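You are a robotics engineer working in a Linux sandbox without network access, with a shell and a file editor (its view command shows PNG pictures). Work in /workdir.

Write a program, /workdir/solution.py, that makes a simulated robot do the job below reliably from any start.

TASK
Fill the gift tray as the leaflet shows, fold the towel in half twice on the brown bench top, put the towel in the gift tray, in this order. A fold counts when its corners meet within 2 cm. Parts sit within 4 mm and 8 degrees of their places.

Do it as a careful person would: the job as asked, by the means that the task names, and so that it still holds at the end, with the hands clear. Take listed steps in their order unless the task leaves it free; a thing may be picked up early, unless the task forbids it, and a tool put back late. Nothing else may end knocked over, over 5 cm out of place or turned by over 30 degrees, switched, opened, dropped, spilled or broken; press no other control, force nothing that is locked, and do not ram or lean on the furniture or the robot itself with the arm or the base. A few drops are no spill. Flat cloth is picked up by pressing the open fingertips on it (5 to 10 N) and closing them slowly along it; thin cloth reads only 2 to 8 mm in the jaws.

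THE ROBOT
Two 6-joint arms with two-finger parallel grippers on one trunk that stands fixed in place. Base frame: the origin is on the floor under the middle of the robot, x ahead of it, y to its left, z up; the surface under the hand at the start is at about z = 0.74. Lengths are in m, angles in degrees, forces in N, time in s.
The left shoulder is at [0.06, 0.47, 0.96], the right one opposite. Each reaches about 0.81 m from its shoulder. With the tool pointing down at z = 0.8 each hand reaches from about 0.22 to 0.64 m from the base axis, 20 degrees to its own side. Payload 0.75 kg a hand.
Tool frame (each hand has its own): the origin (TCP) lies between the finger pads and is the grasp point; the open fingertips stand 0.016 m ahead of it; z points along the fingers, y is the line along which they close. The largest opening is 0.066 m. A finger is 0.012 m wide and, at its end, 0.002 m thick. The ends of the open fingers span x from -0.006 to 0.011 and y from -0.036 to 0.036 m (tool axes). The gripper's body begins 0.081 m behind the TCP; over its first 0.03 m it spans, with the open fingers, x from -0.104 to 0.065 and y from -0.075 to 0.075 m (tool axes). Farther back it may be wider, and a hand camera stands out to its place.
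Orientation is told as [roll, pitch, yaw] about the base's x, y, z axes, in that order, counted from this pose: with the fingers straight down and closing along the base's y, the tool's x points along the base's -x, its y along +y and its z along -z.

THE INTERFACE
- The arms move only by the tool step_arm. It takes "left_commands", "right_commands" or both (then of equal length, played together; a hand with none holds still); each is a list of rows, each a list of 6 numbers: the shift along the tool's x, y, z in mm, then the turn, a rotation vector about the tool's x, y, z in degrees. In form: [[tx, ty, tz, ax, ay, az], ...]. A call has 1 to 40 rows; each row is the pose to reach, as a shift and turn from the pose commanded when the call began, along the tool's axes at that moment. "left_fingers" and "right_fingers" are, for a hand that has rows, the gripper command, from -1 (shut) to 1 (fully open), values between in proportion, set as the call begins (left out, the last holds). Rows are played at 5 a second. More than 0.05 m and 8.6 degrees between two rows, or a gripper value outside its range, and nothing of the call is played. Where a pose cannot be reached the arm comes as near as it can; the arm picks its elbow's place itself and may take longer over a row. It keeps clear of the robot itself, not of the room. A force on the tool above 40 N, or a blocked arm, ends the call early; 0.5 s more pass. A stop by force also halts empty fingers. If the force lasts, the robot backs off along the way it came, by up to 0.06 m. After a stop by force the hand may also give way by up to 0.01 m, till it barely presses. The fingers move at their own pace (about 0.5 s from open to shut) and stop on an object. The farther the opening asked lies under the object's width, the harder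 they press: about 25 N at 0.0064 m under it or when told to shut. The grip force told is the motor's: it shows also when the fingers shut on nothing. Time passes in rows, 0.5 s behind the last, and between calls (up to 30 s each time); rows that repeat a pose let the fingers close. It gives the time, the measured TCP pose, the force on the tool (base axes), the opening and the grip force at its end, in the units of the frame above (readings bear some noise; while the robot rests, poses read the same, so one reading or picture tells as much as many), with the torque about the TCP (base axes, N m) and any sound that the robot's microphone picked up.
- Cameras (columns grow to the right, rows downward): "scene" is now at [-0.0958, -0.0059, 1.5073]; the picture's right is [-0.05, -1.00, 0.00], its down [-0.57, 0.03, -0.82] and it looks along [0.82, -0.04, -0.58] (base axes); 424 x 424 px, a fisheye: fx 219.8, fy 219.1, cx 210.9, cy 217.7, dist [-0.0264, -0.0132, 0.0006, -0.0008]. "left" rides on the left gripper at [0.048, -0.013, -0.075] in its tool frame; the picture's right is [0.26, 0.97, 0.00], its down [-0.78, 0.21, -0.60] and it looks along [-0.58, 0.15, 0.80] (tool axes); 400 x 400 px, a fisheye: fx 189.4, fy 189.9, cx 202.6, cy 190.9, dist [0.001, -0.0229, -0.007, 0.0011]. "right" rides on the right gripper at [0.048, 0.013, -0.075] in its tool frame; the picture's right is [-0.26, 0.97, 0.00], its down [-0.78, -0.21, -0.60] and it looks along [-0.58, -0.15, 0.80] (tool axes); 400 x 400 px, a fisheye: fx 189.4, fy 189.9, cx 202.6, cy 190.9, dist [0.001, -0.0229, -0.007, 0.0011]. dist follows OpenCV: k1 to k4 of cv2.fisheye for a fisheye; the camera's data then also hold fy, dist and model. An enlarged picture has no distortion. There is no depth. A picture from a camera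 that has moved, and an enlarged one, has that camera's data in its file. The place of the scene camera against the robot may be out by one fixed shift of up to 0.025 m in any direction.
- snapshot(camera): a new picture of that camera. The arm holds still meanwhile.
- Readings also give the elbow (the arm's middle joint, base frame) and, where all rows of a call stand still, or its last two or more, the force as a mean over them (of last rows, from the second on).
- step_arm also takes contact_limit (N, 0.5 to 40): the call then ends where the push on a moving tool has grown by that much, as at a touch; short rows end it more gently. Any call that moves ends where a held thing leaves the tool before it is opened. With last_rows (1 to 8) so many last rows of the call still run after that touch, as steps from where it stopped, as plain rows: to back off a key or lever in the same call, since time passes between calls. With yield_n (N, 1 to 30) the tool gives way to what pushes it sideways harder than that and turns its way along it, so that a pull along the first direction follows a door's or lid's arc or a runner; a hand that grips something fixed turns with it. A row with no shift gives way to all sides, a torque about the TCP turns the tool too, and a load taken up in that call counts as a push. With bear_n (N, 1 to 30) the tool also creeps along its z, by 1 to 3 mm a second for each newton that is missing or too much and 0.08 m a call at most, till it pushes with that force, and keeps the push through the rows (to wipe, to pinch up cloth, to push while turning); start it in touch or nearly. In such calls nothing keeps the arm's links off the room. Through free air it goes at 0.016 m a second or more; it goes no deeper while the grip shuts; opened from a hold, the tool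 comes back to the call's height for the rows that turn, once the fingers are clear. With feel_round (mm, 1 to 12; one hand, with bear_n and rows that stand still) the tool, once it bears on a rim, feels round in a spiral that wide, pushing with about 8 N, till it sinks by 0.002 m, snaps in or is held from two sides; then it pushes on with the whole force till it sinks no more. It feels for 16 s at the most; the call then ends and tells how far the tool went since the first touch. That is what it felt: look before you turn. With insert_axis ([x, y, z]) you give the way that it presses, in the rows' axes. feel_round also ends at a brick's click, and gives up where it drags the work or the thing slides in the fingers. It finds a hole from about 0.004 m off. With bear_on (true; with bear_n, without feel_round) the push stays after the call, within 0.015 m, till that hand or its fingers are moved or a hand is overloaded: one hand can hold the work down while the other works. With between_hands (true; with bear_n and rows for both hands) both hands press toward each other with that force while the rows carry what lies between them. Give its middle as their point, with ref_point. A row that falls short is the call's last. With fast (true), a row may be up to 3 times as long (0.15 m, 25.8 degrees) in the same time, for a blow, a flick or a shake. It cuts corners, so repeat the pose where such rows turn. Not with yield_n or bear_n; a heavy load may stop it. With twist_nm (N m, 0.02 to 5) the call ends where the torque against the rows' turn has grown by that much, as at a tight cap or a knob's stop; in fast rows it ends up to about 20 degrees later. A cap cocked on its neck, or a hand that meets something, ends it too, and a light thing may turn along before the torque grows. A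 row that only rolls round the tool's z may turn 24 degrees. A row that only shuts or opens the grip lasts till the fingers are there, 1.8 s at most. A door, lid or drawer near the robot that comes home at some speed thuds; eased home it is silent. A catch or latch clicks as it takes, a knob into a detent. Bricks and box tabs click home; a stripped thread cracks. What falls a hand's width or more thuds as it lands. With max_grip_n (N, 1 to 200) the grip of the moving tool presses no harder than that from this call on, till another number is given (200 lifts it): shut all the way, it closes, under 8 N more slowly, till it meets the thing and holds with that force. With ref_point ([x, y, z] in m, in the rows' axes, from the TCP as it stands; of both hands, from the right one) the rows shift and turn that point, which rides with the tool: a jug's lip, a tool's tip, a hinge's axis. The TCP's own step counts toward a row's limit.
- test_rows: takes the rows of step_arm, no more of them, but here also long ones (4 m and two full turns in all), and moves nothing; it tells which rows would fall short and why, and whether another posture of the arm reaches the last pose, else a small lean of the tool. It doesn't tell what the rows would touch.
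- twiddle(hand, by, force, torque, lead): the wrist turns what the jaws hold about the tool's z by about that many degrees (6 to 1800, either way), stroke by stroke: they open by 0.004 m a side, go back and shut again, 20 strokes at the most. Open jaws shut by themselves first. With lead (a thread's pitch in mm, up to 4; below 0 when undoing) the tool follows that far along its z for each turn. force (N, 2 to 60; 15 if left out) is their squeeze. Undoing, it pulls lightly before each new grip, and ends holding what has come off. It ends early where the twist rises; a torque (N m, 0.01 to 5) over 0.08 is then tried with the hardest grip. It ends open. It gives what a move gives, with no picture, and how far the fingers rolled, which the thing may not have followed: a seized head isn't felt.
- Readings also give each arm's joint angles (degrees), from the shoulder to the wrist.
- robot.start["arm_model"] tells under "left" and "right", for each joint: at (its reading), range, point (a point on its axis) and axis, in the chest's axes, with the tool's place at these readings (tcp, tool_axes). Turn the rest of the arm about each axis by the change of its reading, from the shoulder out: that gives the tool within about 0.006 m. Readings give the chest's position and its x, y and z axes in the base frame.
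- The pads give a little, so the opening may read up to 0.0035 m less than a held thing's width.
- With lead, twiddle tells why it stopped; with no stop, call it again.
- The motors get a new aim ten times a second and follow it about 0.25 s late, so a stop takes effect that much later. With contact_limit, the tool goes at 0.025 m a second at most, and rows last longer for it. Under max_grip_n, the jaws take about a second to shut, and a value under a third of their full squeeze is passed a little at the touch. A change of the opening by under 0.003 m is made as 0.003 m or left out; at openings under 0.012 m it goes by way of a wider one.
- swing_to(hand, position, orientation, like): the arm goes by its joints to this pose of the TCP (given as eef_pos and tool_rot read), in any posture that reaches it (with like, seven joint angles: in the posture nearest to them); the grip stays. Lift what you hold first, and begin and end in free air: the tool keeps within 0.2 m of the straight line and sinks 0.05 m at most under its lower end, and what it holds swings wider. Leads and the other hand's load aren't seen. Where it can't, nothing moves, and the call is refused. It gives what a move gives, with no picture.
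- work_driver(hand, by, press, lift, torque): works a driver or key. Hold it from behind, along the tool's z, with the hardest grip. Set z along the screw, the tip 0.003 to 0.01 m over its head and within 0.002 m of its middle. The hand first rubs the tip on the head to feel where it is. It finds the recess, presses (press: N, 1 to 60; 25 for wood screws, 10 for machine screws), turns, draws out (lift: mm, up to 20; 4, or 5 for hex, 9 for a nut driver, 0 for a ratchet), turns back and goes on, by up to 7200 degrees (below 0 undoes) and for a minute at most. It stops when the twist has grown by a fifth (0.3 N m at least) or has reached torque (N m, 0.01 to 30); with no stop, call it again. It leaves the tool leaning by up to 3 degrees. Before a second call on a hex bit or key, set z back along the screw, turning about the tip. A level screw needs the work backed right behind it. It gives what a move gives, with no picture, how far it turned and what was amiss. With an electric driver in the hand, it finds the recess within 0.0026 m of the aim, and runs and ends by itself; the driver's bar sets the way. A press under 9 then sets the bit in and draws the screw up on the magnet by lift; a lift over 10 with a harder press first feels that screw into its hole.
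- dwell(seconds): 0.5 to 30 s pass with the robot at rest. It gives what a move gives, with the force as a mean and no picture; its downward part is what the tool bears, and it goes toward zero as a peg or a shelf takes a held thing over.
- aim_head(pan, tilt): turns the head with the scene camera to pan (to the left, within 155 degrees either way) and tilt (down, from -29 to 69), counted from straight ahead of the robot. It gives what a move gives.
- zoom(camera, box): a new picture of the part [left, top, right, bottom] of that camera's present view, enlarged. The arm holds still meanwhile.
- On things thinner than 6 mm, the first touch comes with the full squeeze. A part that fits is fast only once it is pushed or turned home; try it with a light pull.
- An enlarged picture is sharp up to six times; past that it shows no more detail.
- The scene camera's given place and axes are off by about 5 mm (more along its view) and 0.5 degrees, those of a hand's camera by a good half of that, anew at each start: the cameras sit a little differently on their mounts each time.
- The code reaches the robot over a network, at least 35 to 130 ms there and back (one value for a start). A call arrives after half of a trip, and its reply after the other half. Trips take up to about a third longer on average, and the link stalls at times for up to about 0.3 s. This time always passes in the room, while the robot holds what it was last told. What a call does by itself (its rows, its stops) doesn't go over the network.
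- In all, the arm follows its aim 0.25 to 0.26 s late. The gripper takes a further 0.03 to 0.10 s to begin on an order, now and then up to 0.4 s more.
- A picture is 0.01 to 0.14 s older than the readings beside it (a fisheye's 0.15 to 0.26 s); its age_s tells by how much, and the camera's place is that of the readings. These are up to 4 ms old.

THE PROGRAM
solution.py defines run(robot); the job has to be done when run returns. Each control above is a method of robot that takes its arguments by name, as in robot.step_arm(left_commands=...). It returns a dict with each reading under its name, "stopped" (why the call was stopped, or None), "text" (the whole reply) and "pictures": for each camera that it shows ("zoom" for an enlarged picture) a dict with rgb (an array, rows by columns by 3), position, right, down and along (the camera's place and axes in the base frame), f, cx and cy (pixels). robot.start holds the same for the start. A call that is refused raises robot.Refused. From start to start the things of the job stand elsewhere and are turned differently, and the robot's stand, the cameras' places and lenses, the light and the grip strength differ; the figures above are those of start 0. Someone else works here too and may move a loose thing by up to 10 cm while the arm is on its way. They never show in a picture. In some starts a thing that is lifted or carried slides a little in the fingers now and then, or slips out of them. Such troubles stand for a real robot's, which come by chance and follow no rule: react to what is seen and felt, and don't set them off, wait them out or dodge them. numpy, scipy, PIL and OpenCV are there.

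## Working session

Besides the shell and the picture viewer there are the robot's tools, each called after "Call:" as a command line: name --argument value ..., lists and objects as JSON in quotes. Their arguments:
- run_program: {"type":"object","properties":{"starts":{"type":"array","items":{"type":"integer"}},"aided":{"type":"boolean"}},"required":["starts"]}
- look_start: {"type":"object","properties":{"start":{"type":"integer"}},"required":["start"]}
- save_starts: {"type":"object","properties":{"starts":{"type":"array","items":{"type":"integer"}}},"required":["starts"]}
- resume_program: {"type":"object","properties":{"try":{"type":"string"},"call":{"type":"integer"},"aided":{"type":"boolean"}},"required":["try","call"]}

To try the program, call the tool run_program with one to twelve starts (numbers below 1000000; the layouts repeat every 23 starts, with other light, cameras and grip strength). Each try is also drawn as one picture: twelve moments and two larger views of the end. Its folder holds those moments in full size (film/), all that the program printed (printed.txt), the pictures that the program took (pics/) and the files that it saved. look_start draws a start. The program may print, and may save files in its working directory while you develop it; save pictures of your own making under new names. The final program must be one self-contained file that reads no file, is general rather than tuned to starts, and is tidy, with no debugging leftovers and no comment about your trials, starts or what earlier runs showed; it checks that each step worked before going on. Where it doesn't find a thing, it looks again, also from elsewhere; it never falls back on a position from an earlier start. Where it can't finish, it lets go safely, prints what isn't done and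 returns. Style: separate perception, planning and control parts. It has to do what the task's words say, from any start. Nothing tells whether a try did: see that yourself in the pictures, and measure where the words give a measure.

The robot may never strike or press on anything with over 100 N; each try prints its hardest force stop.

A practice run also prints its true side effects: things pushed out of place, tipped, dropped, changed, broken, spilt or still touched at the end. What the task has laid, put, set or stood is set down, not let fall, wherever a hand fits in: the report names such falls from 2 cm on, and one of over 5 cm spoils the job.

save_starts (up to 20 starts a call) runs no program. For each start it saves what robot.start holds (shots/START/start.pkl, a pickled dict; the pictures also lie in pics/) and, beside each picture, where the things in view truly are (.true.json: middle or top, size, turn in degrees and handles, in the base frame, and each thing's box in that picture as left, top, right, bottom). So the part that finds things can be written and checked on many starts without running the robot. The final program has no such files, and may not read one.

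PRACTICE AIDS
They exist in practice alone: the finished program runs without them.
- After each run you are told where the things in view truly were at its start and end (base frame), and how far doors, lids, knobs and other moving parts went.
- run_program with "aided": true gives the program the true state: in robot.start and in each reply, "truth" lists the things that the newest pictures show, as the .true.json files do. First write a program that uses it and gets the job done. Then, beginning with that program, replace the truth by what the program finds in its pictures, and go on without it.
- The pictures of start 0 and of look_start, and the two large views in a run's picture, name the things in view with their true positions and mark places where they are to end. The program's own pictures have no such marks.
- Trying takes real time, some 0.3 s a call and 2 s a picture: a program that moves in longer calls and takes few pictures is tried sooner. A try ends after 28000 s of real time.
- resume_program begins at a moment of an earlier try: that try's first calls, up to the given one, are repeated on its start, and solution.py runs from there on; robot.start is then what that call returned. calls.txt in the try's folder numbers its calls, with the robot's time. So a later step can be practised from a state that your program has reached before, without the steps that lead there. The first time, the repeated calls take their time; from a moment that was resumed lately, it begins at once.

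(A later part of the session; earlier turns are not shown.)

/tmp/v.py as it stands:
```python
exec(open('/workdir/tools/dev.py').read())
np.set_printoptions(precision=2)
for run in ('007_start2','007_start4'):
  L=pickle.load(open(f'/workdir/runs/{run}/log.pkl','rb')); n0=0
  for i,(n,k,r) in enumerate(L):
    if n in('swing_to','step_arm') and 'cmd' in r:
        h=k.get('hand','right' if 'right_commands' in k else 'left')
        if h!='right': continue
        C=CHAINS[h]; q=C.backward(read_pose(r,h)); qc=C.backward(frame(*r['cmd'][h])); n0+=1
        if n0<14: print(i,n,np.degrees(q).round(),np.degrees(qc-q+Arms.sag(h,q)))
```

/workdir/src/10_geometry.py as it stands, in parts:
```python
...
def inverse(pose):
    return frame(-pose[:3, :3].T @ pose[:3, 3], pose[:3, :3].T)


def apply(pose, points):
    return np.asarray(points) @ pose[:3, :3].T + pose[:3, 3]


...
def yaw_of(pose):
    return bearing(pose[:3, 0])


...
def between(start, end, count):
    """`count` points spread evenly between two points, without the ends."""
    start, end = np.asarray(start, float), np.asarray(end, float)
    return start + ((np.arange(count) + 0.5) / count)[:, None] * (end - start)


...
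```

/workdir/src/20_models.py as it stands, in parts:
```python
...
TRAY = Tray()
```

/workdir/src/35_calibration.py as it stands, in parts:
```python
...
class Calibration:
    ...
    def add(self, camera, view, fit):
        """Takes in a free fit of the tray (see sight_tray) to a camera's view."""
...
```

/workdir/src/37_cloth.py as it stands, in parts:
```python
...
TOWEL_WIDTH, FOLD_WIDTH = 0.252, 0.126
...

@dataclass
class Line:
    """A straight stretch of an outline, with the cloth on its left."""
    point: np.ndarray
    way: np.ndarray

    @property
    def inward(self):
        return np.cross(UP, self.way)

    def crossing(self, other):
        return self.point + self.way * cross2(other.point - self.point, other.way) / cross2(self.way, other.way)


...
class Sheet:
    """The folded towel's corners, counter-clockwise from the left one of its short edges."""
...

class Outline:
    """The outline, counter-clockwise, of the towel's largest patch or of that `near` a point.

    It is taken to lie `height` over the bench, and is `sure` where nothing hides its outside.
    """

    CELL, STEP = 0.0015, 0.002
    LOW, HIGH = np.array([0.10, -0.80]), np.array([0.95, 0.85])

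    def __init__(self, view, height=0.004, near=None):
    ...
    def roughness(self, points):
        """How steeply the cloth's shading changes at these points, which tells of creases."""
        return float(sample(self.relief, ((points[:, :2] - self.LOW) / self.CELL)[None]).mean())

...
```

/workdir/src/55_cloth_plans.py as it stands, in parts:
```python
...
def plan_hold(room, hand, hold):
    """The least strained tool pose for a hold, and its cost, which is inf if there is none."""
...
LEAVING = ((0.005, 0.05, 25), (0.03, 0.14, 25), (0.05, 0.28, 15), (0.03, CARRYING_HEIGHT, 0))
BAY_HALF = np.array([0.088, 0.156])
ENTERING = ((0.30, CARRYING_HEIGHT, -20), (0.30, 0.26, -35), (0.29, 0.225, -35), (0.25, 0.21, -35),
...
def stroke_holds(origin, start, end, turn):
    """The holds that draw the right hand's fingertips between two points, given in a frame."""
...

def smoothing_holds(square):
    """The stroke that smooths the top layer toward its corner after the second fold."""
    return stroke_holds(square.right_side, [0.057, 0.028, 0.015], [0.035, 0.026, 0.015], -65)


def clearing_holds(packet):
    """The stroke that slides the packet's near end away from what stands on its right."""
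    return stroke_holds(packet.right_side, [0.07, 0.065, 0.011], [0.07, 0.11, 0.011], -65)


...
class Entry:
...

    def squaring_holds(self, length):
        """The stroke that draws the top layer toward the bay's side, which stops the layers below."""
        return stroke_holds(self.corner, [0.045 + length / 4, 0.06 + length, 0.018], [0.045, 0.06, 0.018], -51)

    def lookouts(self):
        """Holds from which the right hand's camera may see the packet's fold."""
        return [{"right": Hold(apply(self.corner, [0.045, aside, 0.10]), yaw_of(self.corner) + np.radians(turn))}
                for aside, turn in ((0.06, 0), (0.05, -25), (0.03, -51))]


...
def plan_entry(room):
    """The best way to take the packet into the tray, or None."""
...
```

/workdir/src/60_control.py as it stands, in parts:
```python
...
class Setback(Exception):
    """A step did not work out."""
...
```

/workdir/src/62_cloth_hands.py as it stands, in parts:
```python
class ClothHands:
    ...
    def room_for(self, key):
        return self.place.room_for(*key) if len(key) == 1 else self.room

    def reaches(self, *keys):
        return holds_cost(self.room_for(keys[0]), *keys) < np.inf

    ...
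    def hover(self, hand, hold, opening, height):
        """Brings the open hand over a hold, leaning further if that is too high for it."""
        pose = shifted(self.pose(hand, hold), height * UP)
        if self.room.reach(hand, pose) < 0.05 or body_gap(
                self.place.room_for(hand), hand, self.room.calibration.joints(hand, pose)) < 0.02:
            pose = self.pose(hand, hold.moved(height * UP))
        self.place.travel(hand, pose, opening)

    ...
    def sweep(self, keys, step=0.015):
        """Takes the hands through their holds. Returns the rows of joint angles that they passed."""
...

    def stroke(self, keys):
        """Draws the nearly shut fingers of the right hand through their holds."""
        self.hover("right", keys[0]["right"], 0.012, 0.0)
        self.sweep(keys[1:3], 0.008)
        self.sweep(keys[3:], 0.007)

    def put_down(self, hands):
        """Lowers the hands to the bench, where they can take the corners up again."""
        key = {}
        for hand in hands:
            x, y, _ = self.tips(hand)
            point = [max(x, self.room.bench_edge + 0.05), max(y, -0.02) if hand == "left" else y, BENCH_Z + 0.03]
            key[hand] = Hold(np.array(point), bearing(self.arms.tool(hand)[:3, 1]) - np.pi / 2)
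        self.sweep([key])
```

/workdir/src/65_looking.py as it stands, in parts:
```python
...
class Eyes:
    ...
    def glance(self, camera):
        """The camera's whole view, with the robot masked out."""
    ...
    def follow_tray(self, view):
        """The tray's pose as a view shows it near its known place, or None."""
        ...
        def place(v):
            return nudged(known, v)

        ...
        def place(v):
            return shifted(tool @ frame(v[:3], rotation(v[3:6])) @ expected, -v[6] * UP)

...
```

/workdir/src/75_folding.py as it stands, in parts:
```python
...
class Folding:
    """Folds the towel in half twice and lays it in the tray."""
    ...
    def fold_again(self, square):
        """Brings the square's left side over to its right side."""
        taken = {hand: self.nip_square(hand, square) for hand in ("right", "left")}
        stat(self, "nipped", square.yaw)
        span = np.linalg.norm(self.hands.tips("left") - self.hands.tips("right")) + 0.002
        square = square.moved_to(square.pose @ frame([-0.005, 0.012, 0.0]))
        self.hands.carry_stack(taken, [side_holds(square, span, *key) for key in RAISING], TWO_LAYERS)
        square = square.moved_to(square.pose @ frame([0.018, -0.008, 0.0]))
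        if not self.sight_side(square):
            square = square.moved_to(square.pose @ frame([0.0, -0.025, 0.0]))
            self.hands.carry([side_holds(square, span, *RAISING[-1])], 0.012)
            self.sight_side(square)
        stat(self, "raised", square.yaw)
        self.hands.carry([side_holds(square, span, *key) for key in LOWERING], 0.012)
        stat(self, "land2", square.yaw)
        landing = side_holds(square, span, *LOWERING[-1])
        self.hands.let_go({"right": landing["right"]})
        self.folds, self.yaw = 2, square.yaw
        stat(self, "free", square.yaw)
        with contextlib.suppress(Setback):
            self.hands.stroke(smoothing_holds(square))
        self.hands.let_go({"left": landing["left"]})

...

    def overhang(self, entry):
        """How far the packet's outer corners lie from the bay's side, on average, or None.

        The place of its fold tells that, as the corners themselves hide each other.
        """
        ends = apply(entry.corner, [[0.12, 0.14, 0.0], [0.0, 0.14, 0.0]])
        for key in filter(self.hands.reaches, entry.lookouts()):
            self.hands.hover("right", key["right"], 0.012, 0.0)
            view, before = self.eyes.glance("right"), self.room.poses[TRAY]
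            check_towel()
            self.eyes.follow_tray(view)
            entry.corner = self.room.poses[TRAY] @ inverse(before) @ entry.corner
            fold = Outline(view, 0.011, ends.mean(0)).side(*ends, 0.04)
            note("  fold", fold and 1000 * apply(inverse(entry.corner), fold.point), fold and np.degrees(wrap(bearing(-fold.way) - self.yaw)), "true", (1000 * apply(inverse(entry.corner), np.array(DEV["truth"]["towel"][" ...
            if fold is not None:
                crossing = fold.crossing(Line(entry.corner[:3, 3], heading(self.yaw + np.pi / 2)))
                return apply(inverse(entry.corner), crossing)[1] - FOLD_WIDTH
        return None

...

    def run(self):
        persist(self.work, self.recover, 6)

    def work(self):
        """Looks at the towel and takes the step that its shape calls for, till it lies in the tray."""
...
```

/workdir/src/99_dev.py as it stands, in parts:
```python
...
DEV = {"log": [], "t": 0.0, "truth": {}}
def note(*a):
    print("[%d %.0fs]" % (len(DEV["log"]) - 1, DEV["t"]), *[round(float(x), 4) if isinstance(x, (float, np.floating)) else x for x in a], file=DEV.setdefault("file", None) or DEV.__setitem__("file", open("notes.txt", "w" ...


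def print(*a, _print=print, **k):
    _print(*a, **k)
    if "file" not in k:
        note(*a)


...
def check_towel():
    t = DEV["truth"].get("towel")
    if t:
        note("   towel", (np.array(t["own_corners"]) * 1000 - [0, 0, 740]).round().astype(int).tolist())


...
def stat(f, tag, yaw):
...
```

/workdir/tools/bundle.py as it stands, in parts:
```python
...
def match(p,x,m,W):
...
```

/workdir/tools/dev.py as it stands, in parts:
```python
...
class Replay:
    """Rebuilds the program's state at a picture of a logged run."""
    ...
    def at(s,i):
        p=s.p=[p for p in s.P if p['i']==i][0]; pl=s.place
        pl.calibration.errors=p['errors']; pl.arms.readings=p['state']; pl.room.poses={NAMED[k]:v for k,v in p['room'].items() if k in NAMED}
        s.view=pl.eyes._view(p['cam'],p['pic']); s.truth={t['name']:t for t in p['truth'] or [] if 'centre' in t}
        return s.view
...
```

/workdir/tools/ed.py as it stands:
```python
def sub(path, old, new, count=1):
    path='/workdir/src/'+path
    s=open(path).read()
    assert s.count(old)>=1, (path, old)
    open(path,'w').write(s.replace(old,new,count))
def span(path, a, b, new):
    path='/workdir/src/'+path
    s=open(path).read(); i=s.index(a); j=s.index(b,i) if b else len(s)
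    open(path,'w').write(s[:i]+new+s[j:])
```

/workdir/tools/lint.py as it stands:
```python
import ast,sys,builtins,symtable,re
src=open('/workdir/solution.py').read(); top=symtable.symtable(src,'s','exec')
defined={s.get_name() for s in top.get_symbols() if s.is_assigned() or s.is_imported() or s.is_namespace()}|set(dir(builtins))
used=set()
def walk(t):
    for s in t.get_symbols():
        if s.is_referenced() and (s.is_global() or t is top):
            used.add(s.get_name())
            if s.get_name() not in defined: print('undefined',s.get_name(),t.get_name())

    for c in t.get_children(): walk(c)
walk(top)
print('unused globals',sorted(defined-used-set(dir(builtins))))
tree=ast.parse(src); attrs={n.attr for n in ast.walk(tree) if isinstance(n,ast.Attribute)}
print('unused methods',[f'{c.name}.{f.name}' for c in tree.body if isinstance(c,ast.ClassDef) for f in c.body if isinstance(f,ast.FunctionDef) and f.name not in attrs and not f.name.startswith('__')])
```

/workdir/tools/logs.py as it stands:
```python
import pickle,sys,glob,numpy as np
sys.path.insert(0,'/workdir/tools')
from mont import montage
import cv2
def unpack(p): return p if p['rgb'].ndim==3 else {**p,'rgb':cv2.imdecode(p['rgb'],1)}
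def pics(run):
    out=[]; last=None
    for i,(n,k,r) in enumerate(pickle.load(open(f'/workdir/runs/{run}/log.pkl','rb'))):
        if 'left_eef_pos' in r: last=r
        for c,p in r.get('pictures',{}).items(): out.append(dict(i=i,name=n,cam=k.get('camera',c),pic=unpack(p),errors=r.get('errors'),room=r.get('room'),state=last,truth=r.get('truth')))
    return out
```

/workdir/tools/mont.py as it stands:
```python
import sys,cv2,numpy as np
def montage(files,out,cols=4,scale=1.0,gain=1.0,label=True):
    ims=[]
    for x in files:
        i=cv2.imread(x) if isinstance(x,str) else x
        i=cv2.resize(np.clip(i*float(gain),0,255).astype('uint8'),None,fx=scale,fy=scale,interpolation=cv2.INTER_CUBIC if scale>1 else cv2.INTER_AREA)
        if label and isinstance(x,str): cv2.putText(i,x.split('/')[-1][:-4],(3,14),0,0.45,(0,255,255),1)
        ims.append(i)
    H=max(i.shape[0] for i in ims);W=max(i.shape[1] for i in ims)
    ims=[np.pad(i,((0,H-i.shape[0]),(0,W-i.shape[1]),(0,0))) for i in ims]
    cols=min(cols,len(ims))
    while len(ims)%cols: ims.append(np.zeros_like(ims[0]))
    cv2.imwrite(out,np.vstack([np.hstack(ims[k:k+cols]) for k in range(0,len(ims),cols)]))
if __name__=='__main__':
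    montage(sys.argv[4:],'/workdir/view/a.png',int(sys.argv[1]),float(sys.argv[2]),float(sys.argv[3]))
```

```bash
cd /workdir && grep -n "STAT land2\|STAT free\|STAT packet\|STAT raised\|corner stack" runs/096_start104/notes.txt runs/095_start81/notes.txt | cut -c1-220; grep -n "def room_for" -A8 src/*.py; grep -n "def beside" -A10 src/50_planning.py; grep -n "def arm_gap" -A16 src/50_planning.py;  grep -n "def thing_gap" -A12 src/50_planning.py; sed -n 1,60p src/99_dev.py
```

```text
runs/096_start104/notes.txt:279:[313 603s] corner stack right [307.8 102.3] [311.2  98.9]
runs/096_start104/notes.txt:286:[326 631s] corner stack left [410. 331.] [413.  324.2]
runs/096_start104/notes.txt:295:[337 652s] corner stack right [555.5   5.2] [570.8   5.2]
runs/096_start104/notes.txt:297:[339 653s] corner stack left [646.6 227.5] [637.4 240.3]
runs/096_start104/notes.txt:298:[340 653s] STAT raised 70 c2 [562, 12, 3] c1 [10, 133, 98] c3 [-4, -8, 8] c4 [-15, 128, 116] tips [[199, 130, 94], [0, 134, 92]] [0.0044, 0.0059] gaps [25, 8, 133, 136, 141, 129]
runs/096_start104/notes.txt:300:[342 660s] STAT land2 70 c2 [562, 11, 3] c1 [27, 18, 33] c3 [-4, -8, 9] c4 [2, 32, 50] tips [[214, 43, 24], [18, 25, 26]] [0.0044, 0.0061] gaps [28, 8, 33, 40, 40, 32]
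runs/096_start104/notes.txt:302:[346 666s] STAT free 70 c2 [563, 12, 3] c1 [15, 5, 22] c3 [-4, -8, 8] c4 [-2, -6, 20] tips [[214, 44, 23], [6, 12, 111]] [0.0044, 0.033] gaps [20, 8, 16, 2, 23, 6]
runs/096_start104/notes.txt:306:[355 687s] STAT packet 73 c2 [563, 12, 3] c1 [16, 4, 22] c3 [-4, -7, 8] c4 [-2, -6, 20] tips [] [0.0334, 0.012] gaps [20, 8, 16, 2, 23, 6]
runs/096_start104/notes.txt:310:[360 699s] corner stack right [567.9   4.2] [574.4   3.9]
runs/095_start81/notes.txt:281:[315 625s] corner stack right [306.5  97.1] [312.8  97. ]
runs/095_start81/notes.txt:288:[328 655s] corner stack left [418. 331.] [414.5 321. ]
runs/095_start81/notes.txt:303:[352 723s] corner stack right [301.1  98.2] [310.1 100.1]
runs/095_start81/notes.txt:310:[365 753s] corner stack left [409.4 324.9] [410.5 326.6]
runs/095_start81/notes.txt:319:[376 774s] corner stack right [556.6   7.7] [549.7   3.5]
runs/095_start81/notes.txt:321:[378 775s] corner stack left [641.6 235. ] [632.3 235.7]
runs/095_start81/notes.txt:322:[379 775s] STAT raised 67 c2 [538, 13, 3] c1 [21, 115, 103] c3 [0, -12, 8] c4 [3, 114, 106] tips [[205, 123, 94], [7, 113, 95]] [0.0042, 0.0061] gaps [18, 12, 117, 126, 128, 114]
runs/095_start81/notes.txt:324:[381 781s] STAT land2 67 c2 [537, 13, 3] c1 [34, 15, 35] c3 [-1, -12, 8] c4 [18, 26, 35] tips [[221, 32, 25], [22, 20, 26]] [0.0042, 0.0061] gaps [19, 13, 37, 43, 45, 32]
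runs/095_start81/notes.txt:326:[385 788s] STAT free 67 c2 [537, 13, 3] c1 [25, -3, 21] c3 [0, -12, 9] c4 [9, -6, 23] tips [[222, 33, 24], [11, 6, 110]] [0.0042, 0.0331] gaps [16, 12, 25, 11, 27, 11]
runs/095_start81/notes.txt:330:[394 809s] STAT packet 68 c2 [537, 13, 3] c1 [25, -3, 21] c3 [0, -12, 8] c4 [9, -6, 23] tips [] [0.0331, 0.0122] gaps [16, 12, 25, 11, 27, 11]
runs/095_start81/notes.txt:334:[399 822s] corner stack right [547.5   2.7] [548.4   3.3]
src/62_cloth_hands.py:16:    def room_for(self, key):
src/62_cloth_hands.py-17-        return self.place.room_for(*key) if len(key) == 1 else self.room
src/62_cloth_hands.py-18-
src/62_cloth_hands.py-19-    def reaches(self, *keys):
src/62_cloth_hands.py-20-        return holds_cost(self.room_for(keys[0]), *keys) < np.inf
src/62_cloth_hands.py-21-
src/62_cloth_hands.py-22-    def pose(self, hand, hold):
src/62_cloth_hands.py-23-        pose = plan_hold(self.place.room_for(hand), hand, hold)[0]
src/62_cloth_hands.py-24-        if pose is None:
--
src/70_filling.py:34:    def room_for(self, hand):
src/70_filling.py-35-        """The room as one hand finds it while the other stands still."""
src/70_filling.py-36-        other, = set(HANDS) - {hand}
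src/70_filling.py-37-        return self.room.beside(other, self.arms.joints(other))
src/70_filling.py-38-
src/70_filling.py-39-    def route(self, hand, pose, opening=None, load=None):
src/70_filling.py-40-        """Rows to a tool pose. `load` is a part and its pose in the tool's frame."""
src/70_filling.py-41-        shape = gripper_points(round(max(opening or 0.0, self.arms.opening(hand)), 3))
src/70_filling.py-42-        if load:
36:    def beside(self, hand, joints):
37-        """This room with one arm standing still in it. The arms may pass each other closely."""
38-        room = copy.copy(self)
39-        room.still_arm = [(KDTree(apply(CHAINS[hand].forward(joints), HAND_BODY)), -0.015),
40-                          (KDTree(forearm_points(hand, joints)), WRIST_RADIUS - 0.015)]
41-        return room
42-
43-    def gap(self, points, without=()):
44-        """The least distance from the things, the bench, the robot and the next table."""
45-        x, y, z = points.T
46-        return min(self.thing_gap(points, without), z.min() - BENCH_Z,
67:    def arm_gap(self, hand, joints, shape, without=()):
68-        """The gap of an arm whose tool carries the points `shape`."""
69-        return min(self.gap(apply(self.calibration.tool(hand, joints), shape), without),
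70-                   self.gap(forearm_points(hand, joints), without) - WRIST_RADIUS)
71-
72-
73-def eased(count):
74-    """Shares of a way for `count` rows that start and end gently."""
75-    share = np.arange(1, count + 1) / count
76-    return share - 0.6 * np.sin(2 * np.pi * share) / (2 * np.pi)
77-
78-
79-def joint_line(hand, start, end, step=ROW_STEP):
80-    """Rows of joint angles that sweep from one posture to another."""
81-    poses = [CHAINS[hand].forward(start + share * (end - start)) for share in np.linspace(0, 1, 9)]
82-    moves = np.array([difference(b, a) for a, b in itertools.pairwise(poses)])
83-    count = 8 * 1.6 * max(np.linalg.norm(moves[:, :3], axis=1).max() / (1.4 * step),
51:    def thing_gap(self, points, without=()):
52-        """The least distance of the points from the things on the bench, AMPLE at the most."""
53-        gap = AMPLE
54-        for thing, pose in self.poses.items():
55-            if thing in without:
56-                continue
57-            low, high = apply(pose, thing.bounds).min(0), apply(pose, thing.bounds).max(0)
58-            near = points[np.all((points > low - AMPLE) & (points < high + AMPLE), axis=1)]
59-            if len(near):
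60-                gap = min(gap, thing.distance(apply(inverse(pose), near)).min())
61-        return float(gap)
62-
63-    def reach(self, hand, tool):


# ---- development only ----
import pickle, traceback, time, zlib
np.set_printoptions(precision=1, suppress=True, linewidth=170)
DEV = {"log": [], "t": 0.0, "truth": {}}


def note(*a):
    print("[%d %.0fs]" % (len(DEV["log"]) - 1, DEV["t"]), *[round(float(x), 4) if isinstance(x, (float, np.floating)) else x for x in a], file=DEV.setdefault("file", None) or DEV.__setitem__("file", open("notes.txt", "w")) or DEV["file"], flush=True)


def print(*a, _print=print, **k):
    _print(*a, **k)
    if "file" not in k:
        note(*a)


def true_of(thing):
    t = DEV["truth"].get(getattr(thing, "name", "gift tray"))
    if t is None:
        return None
    return frame(np.array(t["centre"]) - thing.middle, about_z(np.radians(t["yaw"]))), t.get("tilt")


def check(thing, pose):
    t = true_of(thing)
    if t:
        note("   truth-est", getattr(thing, "name", "tray"), (apply(t[0], thing.middle) - apply(pose, thing.middle)) * 1000,
             "" if getattr(thing, "round", False) else round(np.degrees(wrap(yaw_of(t[0]) - yaw_of(pose), np.pi)), 1), "tilt", t[1])


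def check_seat(part):
    t, tr = true_of(part), true_of(TRAY)
    if t and tr:
        d = inverse(tr[0] @ TRAY.seat(part)) @ t[0]
        note("   true in seat", part.name, d[:3, 3] * 1000, "" if part.round else round(np.degrees(wrap(yaw_of(d), np.pi)), 1), "tilt", t[1])


def check_towel():
    t = DEV["truth"].get("towel")
    if t:
        note("   towel", (np.array(t["own_corners"]) * 1000 - [0, 0, 740]).round().astype(int).tolist())


def check_folds():
    t = DEV["truth"].get("towel")
    if t:
        c = np.array(t["own_corners"])[:, :2] * 1000
        note("   GAPS 14 23 | 12 34 13 24", [round(np.linalg.norm(c[a] - c[b])) for a, b in ((0, 3), (1, 2), (0, 1), (2, 3), (0, 2), (1, 3))], "open", t.get("lies_open"), "top", t.get("top_z"))


def stat(f, tag, yaw):
    f.eyes.close_up("scene", f.eyes.around(TRAY, 0.05) if tag in ("land3", "end") else box_corners((0.24, -0.15, 0.74), (0.66, 0.3, 0.8)))
    t = DEV["truth"].get("towel")
    if t:
        c = np.array(t["own_corners"]) - [0, 0, BENCH_Z]
        if "order" not in DEV and tag in ("land1", "square", "packet"):
            local = c @ about_z(yaw)
            if tag == "packet":
```

```bash
cd /workdir && cat > /tmp/t6.py <<'EOF'
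exec(open('/workdir/tools/dev.py').read())
for run,i,c1,c2 in (('096_start104',347,[570.8,5.2],[637.4,240.3]),('095_start81',386,[549.7,3.5],[632.3,235.7])):
    R=Replay(run); i=min(p['i'] for p in R.P if p['i']>=i-1); R.at(i); room=R.place.room; room.bench_edge=.22
    print(run,i,{getattr(k,'name','tray'):(v[:2,3]*1000).round().tolist() for k,v in room.poses.items()})
    sq=Sheet(np.array([[0,0,740],[*c1,740],[*c2,740],[0,0,740]])/1000)
    rm=R.place.room_for('right')
    for y in (0.028,0.04,0.052):
        for x in (0.057,0.05,0.044):
            out=[]
            for turn in (-65,-40,-90):
                keys=stroke_holds(sq.right_side,[x,y,0.015],[x-0.022,y-0.002,0.015],turn)
                out.append([round(plan_hold(rm,'right',k['right'])[1],1) for k in keys])
            print(x,y,out[0],'|',[sum(o).__round__(1) for o in out])
    for k in stroke_holds(sq.right_side,[0.057,0.028,0.015],[0.035,0.026,0.015],-65):
        print(k['right'].point*1000, plan_hold(room,'right',k['right'])[1], plan_hold(rm,'right',k['right'])[1])
EOF
python3 /tmp/t6.py
```

```text
096_start104 346 {'tray': [426.0, -247.0], 'leaflet': [647.0, -236.0], 'shampoo bar box': [361.0, -159.0], 'hair mask jar': [305.0, -159.0], 'hair tie box': [455.0, -159.0], 'hair oil bottle': [409.0, -159.0], 'hair mist bottle': [501.0, -159.0], 'conditioner bottle': [553.0, -159.0]}
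0.057 0.028 [np.float64(0.7), inf, inf, np.float64(1.5), np.float64(0.3), np.float64(0.2)] | [np.float64(inf), np.float64(inf), np.float64(inf)]
0.05 0.028 [np.float64(0.4), inf, inf, np.float64(0.6), np.float64(0.3), np.float64(0.2)] | [np.float64(inf), np.float64(inf), np.float64(inf)]
0.044 0.028 [np.float64(0.3), np.float64(2.2), inf, np.float64(0.3), np.float64(0.2), np.float64(0.1)] | [np.float64(inf), np.float64(5.7), np.float64(inf)]
0.057 0.04 [np.float64(0.4), inf, inf, np.float64(0.7), np.float64(0.3), np.float64(0.2)] | [np.float64(inf), np.float64(inf), np.float64(inf)]
0.05 0.04 [np.float64(0.3), np.float64(2.2), np.float64(2.6), np.float64(0.3), np.float64(0.2), np.float64(0.1)] | [np.float64(5.7), np.float64(5.7), np.float64(inf)]
0.044 0.04 [np.float64(0.3), np.float64(1.3), np.float64(1.8), np.float64(0.3), np.float64(0.2), np.float64(0.1)] | [np.float64(4.0), np.float64(3.8), np.float64(4.3)]
0.057 0.052 [np.float64(0.3), np.float64(2.4), inf, np.float64(0.4), np.float64(0.2), np.float64(0.1)] | [np.float64(inf), np.float64(inf), np.float64(inf)]
0.05 0.052 [np.float64(0.3), np.float64(1.3), np.float64(1.8), np.float64(0.3), np.float64(0.2), np.float64(0.1)] | [np.float64(4.0), np.float64(3.9), np.float64(4.3)]
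0.044 0.052 [np.float64(0.3), np.float64(0.4), np.float64(1.0), np.float64(0.3), np.float64(0.2), np.float64(0.1)] | [np.float64(2.3), np.float64(2.2), np.float64(2.7)]
[560.7  74.6 807. ] 0.7285512902330408 0.7285512902330408
[560.7  74.6 777. ] inf inf
[559.4  67.7 755. ] inf inf
[555.3  46.  755. ] 1.5276790041459596 1.5276790041459596
[554.   39.1 777. ] 0.3082778111836526 0.3082778111836526
[554.   39.1 827. ] 0.18761378163003542 0.18761378163003542
095_start81 385 {'tray': [427.0, -250.0], 'leaflet': [650.0, -240.0], 'shampoo bar box': [361.0, -162.0], 'hair mask jar': [305.0, -162.0], 'hair tie box': [456.0, -162.0], 'hair oil bottle': [409.0, -162.0], 'hair mist bottle': [501.0, -162.0], 'conditioner bottle': [553.0, -162.0]}
0.057 0.028 [np.float64(0.3), np.float64(2.1), np.float64(2.5), np.float64(0.3), np.float64(0.2), np.float64(0.1)] | [np.float64(5.5), np.float64(5.3), np.float64(5.9)]
0.05 0.028 [np.float64(0.3), np.float64(1.0), np.float64(1.5), np.float64(0.3), np.float64(0.2), np.float64(0.1)] | [np.float64(3.4), np.float64(3.2), np.float64(3.7)]
0.044 0.028 [np.float64(0.3), np.float64(0.4), np.float64(0.7), np.float64(0.3), np.float64(0.2), np.float64(0.1)] | [np.float64(2.0), np.float64(1.9), np.float64(2.3)]
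0.057 0.04 [np.float64(0.3), np.float64(1.3), np.float64(1.7), np.float64(0.3), np.float64(0.2), np.float64(0.1)] | [np.float64(3.9), np.float64(3.9), np.float64(4.3)]
0.05 0.04 [np.float64(0.3), np.float64(0.4), np.float64(0.8), np.float64(0.3), np.float64(0.2), np.float64(0.1)] | [np.float64(2.1), np.float64(2.1), np.float64(2.4)]
0.044 0.04 [np.float64(0.2), np.float64(0.3), np.float64(0.4), np.float64(0.3), np.float64(0.2), np.float64(0.1)] | [np.float64(1.5), np.float64(1.5), np.float64(1.7)]
0.057 0.052 [np.float64(0.3), np.float64(0.6), np.float64(1.1), np.float64(0.3), np.float64(0.2), np.float64(0.1)] | [np.float64(2.6), np.float64(2.6), np.float64(2.9)]
0.05 0.052 [np.float64(0.2), np.float64(0.3), np.float64(0.4), np.float64(0.3), np.float64(0.2), np.float64(0.1)] | [np.float64(1.5), np.float64(1.4), np.float64(1.7)]
0.044 0.052 [np.float64(0.2), np.float64(0.3), np.float64(0.3), np.float64(0.2), np.float64(0.1), np.float64(0.1)] | [np.float64(1.2), np.float64(1.2), np.float64(1.2)]
[544.2  73.4 807. ] 0.33388858451373526 0.33388858451373526
[544.2  73.4 777. ] 2.0515397513847153 2.0515397513847153
[542.4  66.6 755. ] 2.4554689075527465 2.4554689075527465
[536.9  45.2 755. ] 0.33226217141916103 0.33226217141916103
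[535.2  38.4 777. ] 0.2334190062952631 0.2334190062952631
[535.2  38.4 827. ] 0.14042162857957877 0.14042162857957877
```

```bash
cd /workdir && python3 - <<'EOF'
exec(open('tools/ed.py').read())
span('55_cloth_plans.py','def smoothing_holds','def clearing_holds','''def smoothing_strokes(square):
    """Strokes that smooth the top layer toward its corner after the second fold, the best first."""
    return [stroke_holds(square.right_side, [along + 0.022, aside + 0.002, 0.015], [along, aside, 0.015], -65)
            for along, aside in ((0.035, 0.026), (0.028, 0.038), (0.024, 0.05))]


''')
span('55_cloth_plans.py','    def squaring_holds','    def lookouts','''    def squaring_holds(self, lie):
        """The stroke that draws the top layer toward a wall, which stops the layers below; or None."""
        if lie.shear > 0.016:
            length = min(lie.end + END_PLAY + lie.shear, 0.06) - 0.003
            return stroke_holds(self.corner, [0.028 + length, 0.055, 0.018], [0.028, 0.055, 0.018], -51)
        if lie.side > 0.006:
            length = min(lie.side, 0.05) - 0.003
            return stroke_holds(self.corner, [0.045 + length / 4, 0.06 + length, 0.018], [0.045, 0.06, 0.018], -51)
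        return None

''')
sub('55_cloth_plans.py','BAY_HALF = np.array([0.088, 0.156])','BAY_HALF, END_PLAY = np.array([0.088, 0.156]), 0.029')
sub('37_cloth.py','''class Outline:
''','''@dataclass
class Lie:
    """How far a packet's near end and its loose side lie from a corner, and its top layer from that end."""
    end: float
    side: float
    shear: float


class Outline:
''')
s=open('src/37_cloth.py').read()
s+='''
    def lie(self, corner):
        """How the packet lies in a frame at its loose corners, or None.

        Those corners hide each other, so the place of the fold stands in for them. A top layer
        that is sheared shows its edge as a dark line that fans out from the fold.
        """
        fold, upper, lower = (self.side(*apply(corner, [[*start, 0.0], [*end, 0.0]]), 0.04) for start, end in (
            ((0.12, 0.14), (0.0, 0.14)), ((0.0, 0.125), (0.0, 0.085)), ((0.0, 0.07), (0.0, 0.02))))
        if fold is None:
            return None
        side = apply(inverse(corner), fold.crossing(Line(corner[:3, 3], corner[:3, 1])))[1] - FOLD_WIDTH
        if upper is None or lower is None:
            return Lie(0.0, side, 0.0)
        apex = upper.crossing(fold) + 0.005 * lower.inward
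        loose = lower.crossing(Line(apply(corner, [0.0, 0.01, 0.0]), corner[:3, 0]))
        shears = np.arange(0.011, 0.04, 0.003)
        darks = [self.roughness(between(apex, loose + shear * lower.inward, 40)[18:35]) for shear in shears]
        peaks = [shear for shear, *three in zip(shears[1:], darks, darks[1:], darks[2:]) if three[1] >= max(*three, 20)]
        return Lie(apply(inverse(corner), loose)[0], side, max(peaks, default=0.0))
'''
open('src/37_cloth.py','w').write(s)
span('62_cloth_hands.py','    def stroke(self','    def put_down','''    def stroke(self, *strokes):
        """Draws the nearly shut fingers of the right hand through the first stroke that it reaches."""
        keys = next((keys for keys in strokes if self.reaches(*keys)), None)
        if keys is None:
            raise Setback("the right hand cannot stroke the towel where it lies")
        self.hover("right", keys[0]["right"], 0.012, 0.0)
        self.sweep(keys[1:3], 0.008)
        self.sweep(keys[3:], 0.007)

''')
sub('75_folding.py','self.hands.stroke(smoothing_holds(square))','self.hands.stroke(*smoothing_strokes(square))')
span('75_folding.py','    def overhang(self','    def run(self','''    def lie_in(self, entry):
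        """How the right hand's camera sees the packet lie in the bay, or None."""
        for key in filter(self.hands.reaches, entry.lookouts()):
            self.hands.hover("right", key["right"], 0.012, 0.0)
            view, before = self.eyes.glance("right"), self.room.poses[TRAY]
            check_towel()
            self.eyes.follow_tray(view)
            entry.corner = self.room.poses[TRAY] @ inverse(before) @ entry.corner
            lie = Outline(view, 0.011, apply(entry.corner, [0.06, 0.12, 0.0])).lie(entry.corner)
            note("  fold ", lie and 1000 * np.array([lie.end, lie.side, lie.shear]), "true", (1000 * apply(inverse(entry.corner), np.array(DEV["truth"]["towel"]["own_corners"])[DEV.get("order", [0, 1, 2, 3])])).round().astype(int).tolist() if DEV["truth"].get("towel") else "")
            if lie is not None:
                return lie
        return None

    def square_up(self, entry):
        """Evens up the packet's loose corners against the walls of the bay."""
        for _ in range(4):
            lie = self.lie_in(entry)
            keys = lie and entry.squaring_holds(lie)
            if keys is None or not self.hands.reaches(*keys):
                return
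            self.hands.stroke(keys)

''')
EOF
sh build.sh; python3 tools/lint.py; grep -n "def persist" -A22 src/*.py | cut -d- -f3- | head -30; grep -n "^35[6-9]\|^36[0-2]" runs/096_start100/calls.txt | cut -c1-150; wc -c src/98_resume.py; grep -c "" src/98_resume.py; sed -n 60,150p src/99_dev.py
```

```text
3227 solution.py
undefined experiment run
unused globals ['Chain', 'check_folds', 'zlib']
unused methods []
src/70_filling.py:7:def persist(work, recover, patience):
    """Does the work; after each setback, up to `patience` times, it recovers and goes on."""
    for attempt in range(patience + 1):
        try:
            if attempt:
                recover()
            return work()
        except Setback as setback:
            print(f"Setback: {setback}.")
            reason = str(setback)
    raise Defeat(reason)


class Workplace:
    """The robot at its bench: finds its bearings and moves its arms about safely."""

    HEAD = {"pan": 0.0, "tilt": 50.0}

    def __init__(self, robot):
        self.robot = robot
        self.calibration = Calibration({
            hand: inverse(read_pose(robot.start, hand)) @ reported_pose(robot.start["pictures"][hand])
            for hand in HANDS})
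356:356 708.5 s step_arm
357:357 710.1 s step_arm
358:358 713.1 s step_arm
359:359 713.2 s zoom
360:360 716.9 s step_arm
361:361 718.0 s dwell
362:362 718.1 s snapshot
63080 src/98_resume.py
4
            if tag == "packet":
                DEV["order"] = list(np.argsort(c[:, 2])[[3, 0, 1, 2]])
            else:
                left, right = np.argsort(-local[:, 1]).reshape(2, 2)
                left, right = left[np.argsort(c[left, 2])], right[np.argsort(c[right, 2])]
                DEV["order"] = [left[0], right[0], right[1], left[1]]
        c = c[DEV.get("order", [0, 1, 2, 3])]
        mm = lambda v: (np.asarray(v) @ about_z(yaw) * 1000).round().astype(int).tolist()
        o = c[1] * [1, 1, 0]
        note("STAT", tag, round(np.degrees(yaw)), "c2", (c[1] * 1000).round().astype(int).tolist(), "c1", mm(c[0] - o), "c3", mm(c[2] - o), "c4", mm(c[3] - o), "tips", [mm(f.hands.tips(h) - o - BENCH_Z * UP) for h in HANDS if f.hands.tips(h)[2] < 0.95], [f.arms.opening(h) for h in HANDS],
             "gaps", [round(1000 * np.linalg.norm((c[a] - c[b])[:2])) for a, b in ((0, 3), (1, 2), (0, 1), (2, 3), (0, 2), (1, 3))])


def check_all(place):
    for k, v in place.calibration.errors.items():
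        note("calib", k, np.r_[np.degrees(v[:6]), v[6:12] * 1000, np.degrees(v[12:])] if len(v) > 6 else v * 1000)
    for thing, pose in place.room.poses.items():
        if thing is not LEAFLET:
            check(thing, pose)


class Logged:
    def __init__(self, robot):
        self.robot, self.start, self.Refused = robot, robot.start, robot.Refused
        self.keep("start", {}, robot.start)

    def keep(self, name, kw, r):
        DEV["t"] = r.get("time_s", DEV["t"])
        for t in r.get("truth") or []:
            if "centre" in t:
                DEV["truth"][t["name"]] = t
        r = dict(r)
        r["pictures"] = {c: {**p, "rgb": cv2.imencode(".png", np.asarray(p["rgb"]))[1]} for c, p in r.get("pictures", {}).items()}
        if DEV.get("place"):
            r["errors"] = {k: v.copy() for k, v in DEV["place"].calibration.errors.items()}
            r["command"] = {k: v.copy() for k, v in DEV["place"].arms.command.items()}
            r["extra"] = copy.deepcopy(DEV.get("extra"))
            r["room"] = {getattr(k, "name", "tray"): v.copy() for k, v in DEV["place"].room.poses.items()}
        DEV["log"].append((name, kw, r))

    def __getattr__(self, name):
        def call(**kw):
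            r = getattr(self.robot, name)(**kw)
            self.keep(name, copy.deepcopy(kw), r)
            return r
        return call


_init = Workplace.__init__


def _logged_init(self, robot):
    _init(self, robot)
    DEV["place"] = self


Workplace.__init__ = _logged_init
_run = run


def resumed(robot):
    state = RESUME[min(RESUME, key=lambda k: abs(k[0] - robot.start["time_s"]) + 1000 * np.abs(np.subtract(k[1], robot.start["left_eef_pos"])).sum())]
    DEV["log"][0][2]["base"] = state
    robot.start = {**robot.start, "pictures": {c: robot.snapshot(camera=c)["pictures"][c] for c in ("scene", *HANDS)}}
    place = Workplace(robot)
    place.calibration.mounts, place.calibration.errors = state["mounts"], state["errors"]
    named = {"tray": TRAY, **{p.name: p for p in (*PARTS, LEAFLET)}}
    place.room.poses = {named[k]: v for k, v in state["room"].items() if k in named}
    place.eyes.balances = dict(state["balances"])
    place.room.seated = [p for p in PARTS if p in place.room.poses and np.linalg.norm(difference(place.room.poses[p], place.room.poses[TRAY] @ TRAY.seat(p))[:3]) < 0.015]
    if state.get("command"):
        place.arms.command = dict(state["command"])
        for hand in HANDS:
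            place.arms._learn(hand)
    DEV["extra"] = state.get("extra") or {}
    place.room.bench_edge = spot_bench_edge(place.eyes.glance("scene"))
    return place


def run(robot):
    t0 = time.time()
    try:
        if robot.start["time_s"] > 1:
            experiment(resumed(Logged(robot)))
        else:
            _run(Logged(robot))
    except Exception:
        print(" | ".join(l.strip()[20:] if "File" in l else l for l in traceback.format_exc().splitlines() if "File" in l or not l.startswith(" "))[-300:])
    finally:
        note("real", time.time() - t0, "cpu", time.process_time())
        pickle.dump(DEV["log"], open("log.pkl", "wb"))
```

```bash
cd /workdir && python3 - <<'EOF'
exec(open('tools/ed.py').read())
span('55_cloth_plans.py','    def squaring_holds','    def lookouts','''    def squaring_strokes(self, lie):
        """The strokes that draw the top layer toward the bay's walls, which stop the layers below."""
        along, across = min(lie.end + END_PLAY + lie.shear, 0.06) - 0.003, min(lie.side, 0.05) - 0.003
        strokes = ((lie.shear > 0.016, [0.028, 0.055, 0.018], [along, 0.0, 0.0]),
                   (lie.side > 0.006, [0.045, 0.06, 0.018], [across / 4, across, 0.0]))
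        return [stroke_holds(self.corner, np.add(end, way), end, -51) for needed, end, way in strokes if needed]

''')
span('75_folding.py','    def square_up(self','    def run(self','''    def square_up(self, entry):
        """Evens up the packet's loose corners against the walls of the bay."""
        for _ in range(3):
            lie = self.lie_in(entry)
            strokes = [keys for keys in entry.squaring_strokes(lie) if self.hands.reaches(*keys)] if lie else []
            if not strokes:
                return
            for keys in strokes:
                self.hands.stroke(keys)

''')
EOF
ls tools exp* 2>/dev/null | tr '\n' ' '; cat build.sh; cat tools/mkresume.py 2>/dev/null | head -30; ls -t exp* /tmp/exp* 2>/dev/null | head -3
```

```text
exp: a1.py a2.py a3.py a4.py b1.py d1.py e1.py e2.py lib.py p.py s1.py s2.py s3.py slib.py t1.py t10.py t11.py t12.py t2.py t3.py t4.py t5.py t6.py t7.py t8.py t9.py tlib.py u1.py u2.py u3.py u4.py v.py v1.py v2.py w1.py w2.py w3.py w4.py w5.py x1.py x2.py x3.py xlib.py y1.py y2.py ylib.py z1.py z2.py z3.py z4.py zlib.py zp.py  tools: armerr.py armfit.py b.sh bundle.py crop.py dev.py ed.py gaps.py inhand.py jerr.py l2.py lag.py lagfit.py lay.py layouts.pkl lint.py logs.py look3.py mkres.py moments.txt mont.py multi.py n.sh ol.py plans.py q.py rd.py refit.py reg1.py res.sh s.sh seq.py servo.py sheet.py sums.py t.py tips.py v.sh whole.py cd /workdir && cat src/*.py "$@" > solution.py && python3 -c "import solution" && wc -l solution.py
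exp:
v.py
w5.py
```

```bash
cd /workdir && cat tools/res.sh; head -30 tools/mkres.py; tail -3 tools/moments.txt; cat exp/v.py; cat exp/w5.py
```

```text
# res.sh run:call ... -> adds these moments to the resume table
cd /workdir; touch tools/moments.txt; for a in "$@"; do grep -qx "$a" tools/moments.txt || echo "$a" >> tools/moments.txt; done
python3 tools/mkres.py $(tail -14 tools/moments.txt) 010_start2:188 010_start3:229 010_start5:297 010_start7:213 >/dev/null
# mkres.py run:call ... -> src/98_resume.py with the program's state at these calls
import sys,pickle,base64,zlib
exec(open('/workdir/tools/dev.py').read())
S={}
for a in sys.argv[1:]:
    run,call=a.split(':'); L=pickle.load(open(f'/workdir/runs/{run}/log.pkl','rb'))
    base=L[0][2].get('base')
    i=int(call)-(base['call'] if base else 0); r={}
    for e in L[:i+1]: r.update(e[2])
    mounts=base['mounts'] if base else {h:inverse(read_pose(L[0][2],h))@reported_pose(L[0][2]['pictures'][h]) for h in HANDS}
    if base: bal=base['balances']
    else: R=Replay(run); bal=R.bal
    S[(r['time_s'],tuple(r['left_eef_pos']))]=dict(errors=r['errors'],room=r['room'],mounts=mounts,balances=bal,call=int(call),command=r.get('command'),extra=r.get('extra'))
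open('/workdir/src/98_resume.py','w').write('\n\nimport base64, pickle\nRESUME = pickle.loads(base64.b64decode(%r))\n'%base64.b64encode(pickle.dumps(S)).decode())
print(list(S))
084_start38:277
084_start42:327
084_start32:311
V = [(0.022,0.005,0.002,0.018,0.022),(0.022,0.005,0.002,0.018,0.015),(0.022,0.005,0.002,0.015,0.015)]


def width(f):
    f.place.park(*HANDS)
    sheet = f.outline(height=0.014).sheet(f.yaw)
    stat(f, "packet", sheet.yaw)
    note("==== sides", sheet.sides * 1000)
    f.yaw = sheet.yaw
    return sheet


def squeeze(f, packet, x, gap, low, high, travel):
    slant = np.arcsin((high - low) / (0.066 - travel / 2))
    def hold(corner):
        return Hold(corner + about_z(packet.yaw) @ [x, 0.033 * np.cos(slant) - gap, 0] + (low + (high - low) / 2 + f.hands.level["right"]) * UP, packet.yaw, slant, True)
    f.hands.hover("right", hold(packet.corners[1]), FULL_OPENING, 0.08)
    corner = found(f.stack_near("right", packet.corners[1], packet.yaw + np.pi / 4, 0.012))
    pose = f.hands.pose("right", hold(corner))
    f.arms.sink("right", pose, (0.04, 0.02, 0.006, 0.0))
    note("==== miss", 1000 * difference(f.arms.tool("right"), pose), f.arms.push("right"))
    f.eyes.glance("right")
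    for opening in np.linspace(0.066, 0.066 - travel, 1 + max(1, round(travel / 0.007)))[1:]:
        f.arms.grip({"right": opening}, 2)
    stat(f, "squeezed", packet.yaw)
    f.eyes.glance("right")
    f.hands.glide({"right": shifted(pose, 0.06 * UP)}, 0.01)


def experiment(place):
    f = Folding(place)
    r, l = f.hands.tips("right"), f.hands.tips("left")
    yaw = bearing(l - r) - np.radians(1.5)
    key = {"right": Hold(r, yaw - np.radians(40), np.radians(30)), "left": Hold(l, yaw + np.radians(40))}
    near = r * [1, 1, 0] + BENCH_Z * UP - about_z(yaw) @ [0.028, 0.042, 0]
    square = Sheet(np.array([near, near, near + 0.25 * heading(yaw), near]))
    f.hands.let_go({"right": key["right"]})
    f.hands.stroke(stroke_holds(square))
    f.hands.let_go({"left": key["left"]})
    f.folds, f.yaw = 2, yaw
    f.hands.level["right"] = -0.002
    for args in V:
        squeeze(f, width(f), *args)
    width(f)
```

```bash
cd /workdir && grep -n "STAT in" runs/095_start81/notes.txt runs/095_start79/notes.txt runs/095_start69/notes.txt | cut -c1-80; cat > exp/q1.py <<'EOF'


def experiment(place):
    f = Folding(place)
    entry = plan_entry(place.room)
    f.folds, f.yaw = 2, yaw_of(entry.corner)
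    stat(f, "packet", f.yaw)
    f.square_up(entry)
    f.work()
EOF
python3 - <<'EOF'
import re
out=[]
for r in ('096_start100','095_start81','095_start79','096_start104'):
    l=[l for l in open(f'/workdir/runs/{r}/notes.txt') if 'STAT in ' in l][0]
    out.append(f"{r}:{re.match(r'.(\d+)',l)[1]}")
print(out)
import subprocess; subprocess.run(['python3','tools/mkres.py',*out])
EOF
sh build.sh exp/q1.py
```

```text
runs/095_start81/notes.txt:350:[426 889s] STAT in -180 c2 [552, -231, 7] c1 [21,
runs/095_start79/notes.txt:337:[398 770s] STAT in 86 c2 [554, -472, 7] c1 [21, -
runs/095_start69/notes.txt:351:[415 828s] STAT in 82 c2 [561, -514, 7] c1 [18, -
[(713.1, (0.2757, 0.6158, 1.0648)), (889.2, (0.2804, 0.6167, 1.0616)), (770.4, (0.2725, 0.6199, 1.0589)), (766.2, (0.2827, 0.6157, 1.0631))]
['096_start100:359', '095_start81:426', '095_start79:398', '096_start104:387']
3234 solution.py
```

Call:
resume_program --try "096_start100" --call 359 --aided true

```text
start 100: the program ran to its end; ended at 771 s after 30 calls; force stops 0; side effects: none; picture: runs/097_start100/film.png
truly, at the start (base frame, m): gift tray middle [0.475, -0.491, 0.76], turned -64.0 degrees; hair mask jar middle [0.444, -0.115, 0.765], turned -96.0 degrees; shampoo bar box middle [0.404, -0.274, 0.775], turned 165.0 degrees; hair oil bottle middle [0.275, -0.068, 0.785], turned 37.0 degrees; hair tie box middle [0.333, -0.139, 0.78], turned 71.0 degrees; hair mist bottle middle [0.523, -0.187, 0.789], turned -119.0 degrees; conditioner bottle middle [0.594, -0.158, 0.799], turned -87.0 degrees; towel middle [0.477, 0.162, 0.757], its own corners [[0.38, 0.271, 0.743], [0.486, 0.183, 0.743], [0.594, 0.053, 0.743], [0.385, 0.018, 0.743]], 37% lying open; brown bench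 top top [0.605, -0.08, 0.74], turned -90.0 degrees; gift tray top [0.489, -0.52, 0.744], turned -64.0 degrees
truly, at the end (base frame, m): gift tray middle [0.472, -0.49, 0.76], turned -65.0 degrees; hair mask jar middle [0.324, -0.463, 0.769], turned -156.0 degrees; shampoo bar box middle [0.376, -0.438, 0.779], turned 115.0 degrees; hair oil bottle middle [0.419, -0.419, 0.789], turned 2.0 degrees; hair tie box middle [0.46, -0.398, 0.784], turned -65.0 degrees; hair mist bottle middle [0.502, -0.38, 0.793], turned -124.0 degrees; conditioner bottle middle [0.548, -0.357, 0.803], turned -107.0 degrees; towel middle [0.453, -0.555, 0.757], its own corners [[0.389, -0.645, 0.793], [0.38, -0.639, 0.747], [0.371, -0.635, 0.751], [0.387, -0.66, 0.777]], 26% lying open; brown bench top top [0.605, -0.08, 0.74], turned -90.0 degrees; gift tray top [0.486, -0.52, 0.744], turned -65.0 degrees
```

Call:
resume_program --try "095_start81" --call 426 --aided true

```text
start 81: the program ran to its end; ended at 982 s after 38 calls; force stops 0; side effects: none; picture: runs/098_start81/film.png
truly, at the start (base frame, m): gift tray middle [0.428, -0.246, 0.76], turned -90.0 degrees; hair mask jar middle [0.351, -0.063, 0.765], turned -108.0 degrees; shampoo bar box middle [0.395, 0.144, 0.775], turned -47.0 degrees; hair oil bottle middle [0.491, 0.089, 0.785], turned -55.0 degrees; hair tie box middle [0.318, 0.083, 0.78], turned -28.0 degrees; hair mist bottle middle [0.451, -0.005, 0.789], turned -66.0 degrees; conditioner bottle middle [0.552, 0.052, 0.799], turned -78.0 degrees; towel middle [0.336, 0.352, 0.758], its own corners [[0.257, 0.47, 0.743], [0.342, 0.371, 0.743], [0.459, 0.218, 0.743], [0.216, 0.231, 0.743]], 37% lying open; brown bench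 top top [0.555, 0.12, 0.74], turned -90.0 degrees; gift tray top [0.428, -0.279, 0.744], turned -90.0 degrees; gift set leaflet middle [0.731, -0.245, 0.873], turned -95.0 degrees
truly, at the end (base frame, m): gift tray middle [0.428, -0.247, 0.76], turned -90.0 degrees; hair mask jar middle [0.305, -0.158, 0.769], turned -108.0 degrees; shampoo bar box middle [0.361, -0.159, 0.779], turned -90.0 degrees; hair oil bottle middle [0.411, -0.158, 0.789], turned -114.0 degrees; hair tie box middle [0.457, -0.158, 0.784], turned -90.0 degrees; hair mist bottle middle [0.503, -0.158, 0.793], turned -95.0 degrees; conditioner bottle middle [0.554, -0.158, 0.803], turned -121.0 degrees; towel middle [0.48, -0.281, 0.758], its own corners [[0.583, -0.262, 0.796], [0.581, -0.267, 0.747], [0.58, -0.247, 0.758], [0.582, -0.253, 0.773]], 24% lying open; brown bench top top [0.555, 0.12, 0.74], turned -90.0 degrees; gift tray top [0.428, -0.28, 0.744], turned -90.0 degrees; sun fluid box middle [0.485, -0.72, 0.789], turned -75.0 degrees; wide lock lid middle [0.4, -0.795, 0.757], turned -99.0 degrees; tall security case middle [0.505, -0.81, 0.783], turned -78.0 degrees
Traceback (most recent call last): | line 3218, in run | line 3234, in experiment | line 3036, in work | <run_path>.Setback: the towel does not lie neatly folded
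```

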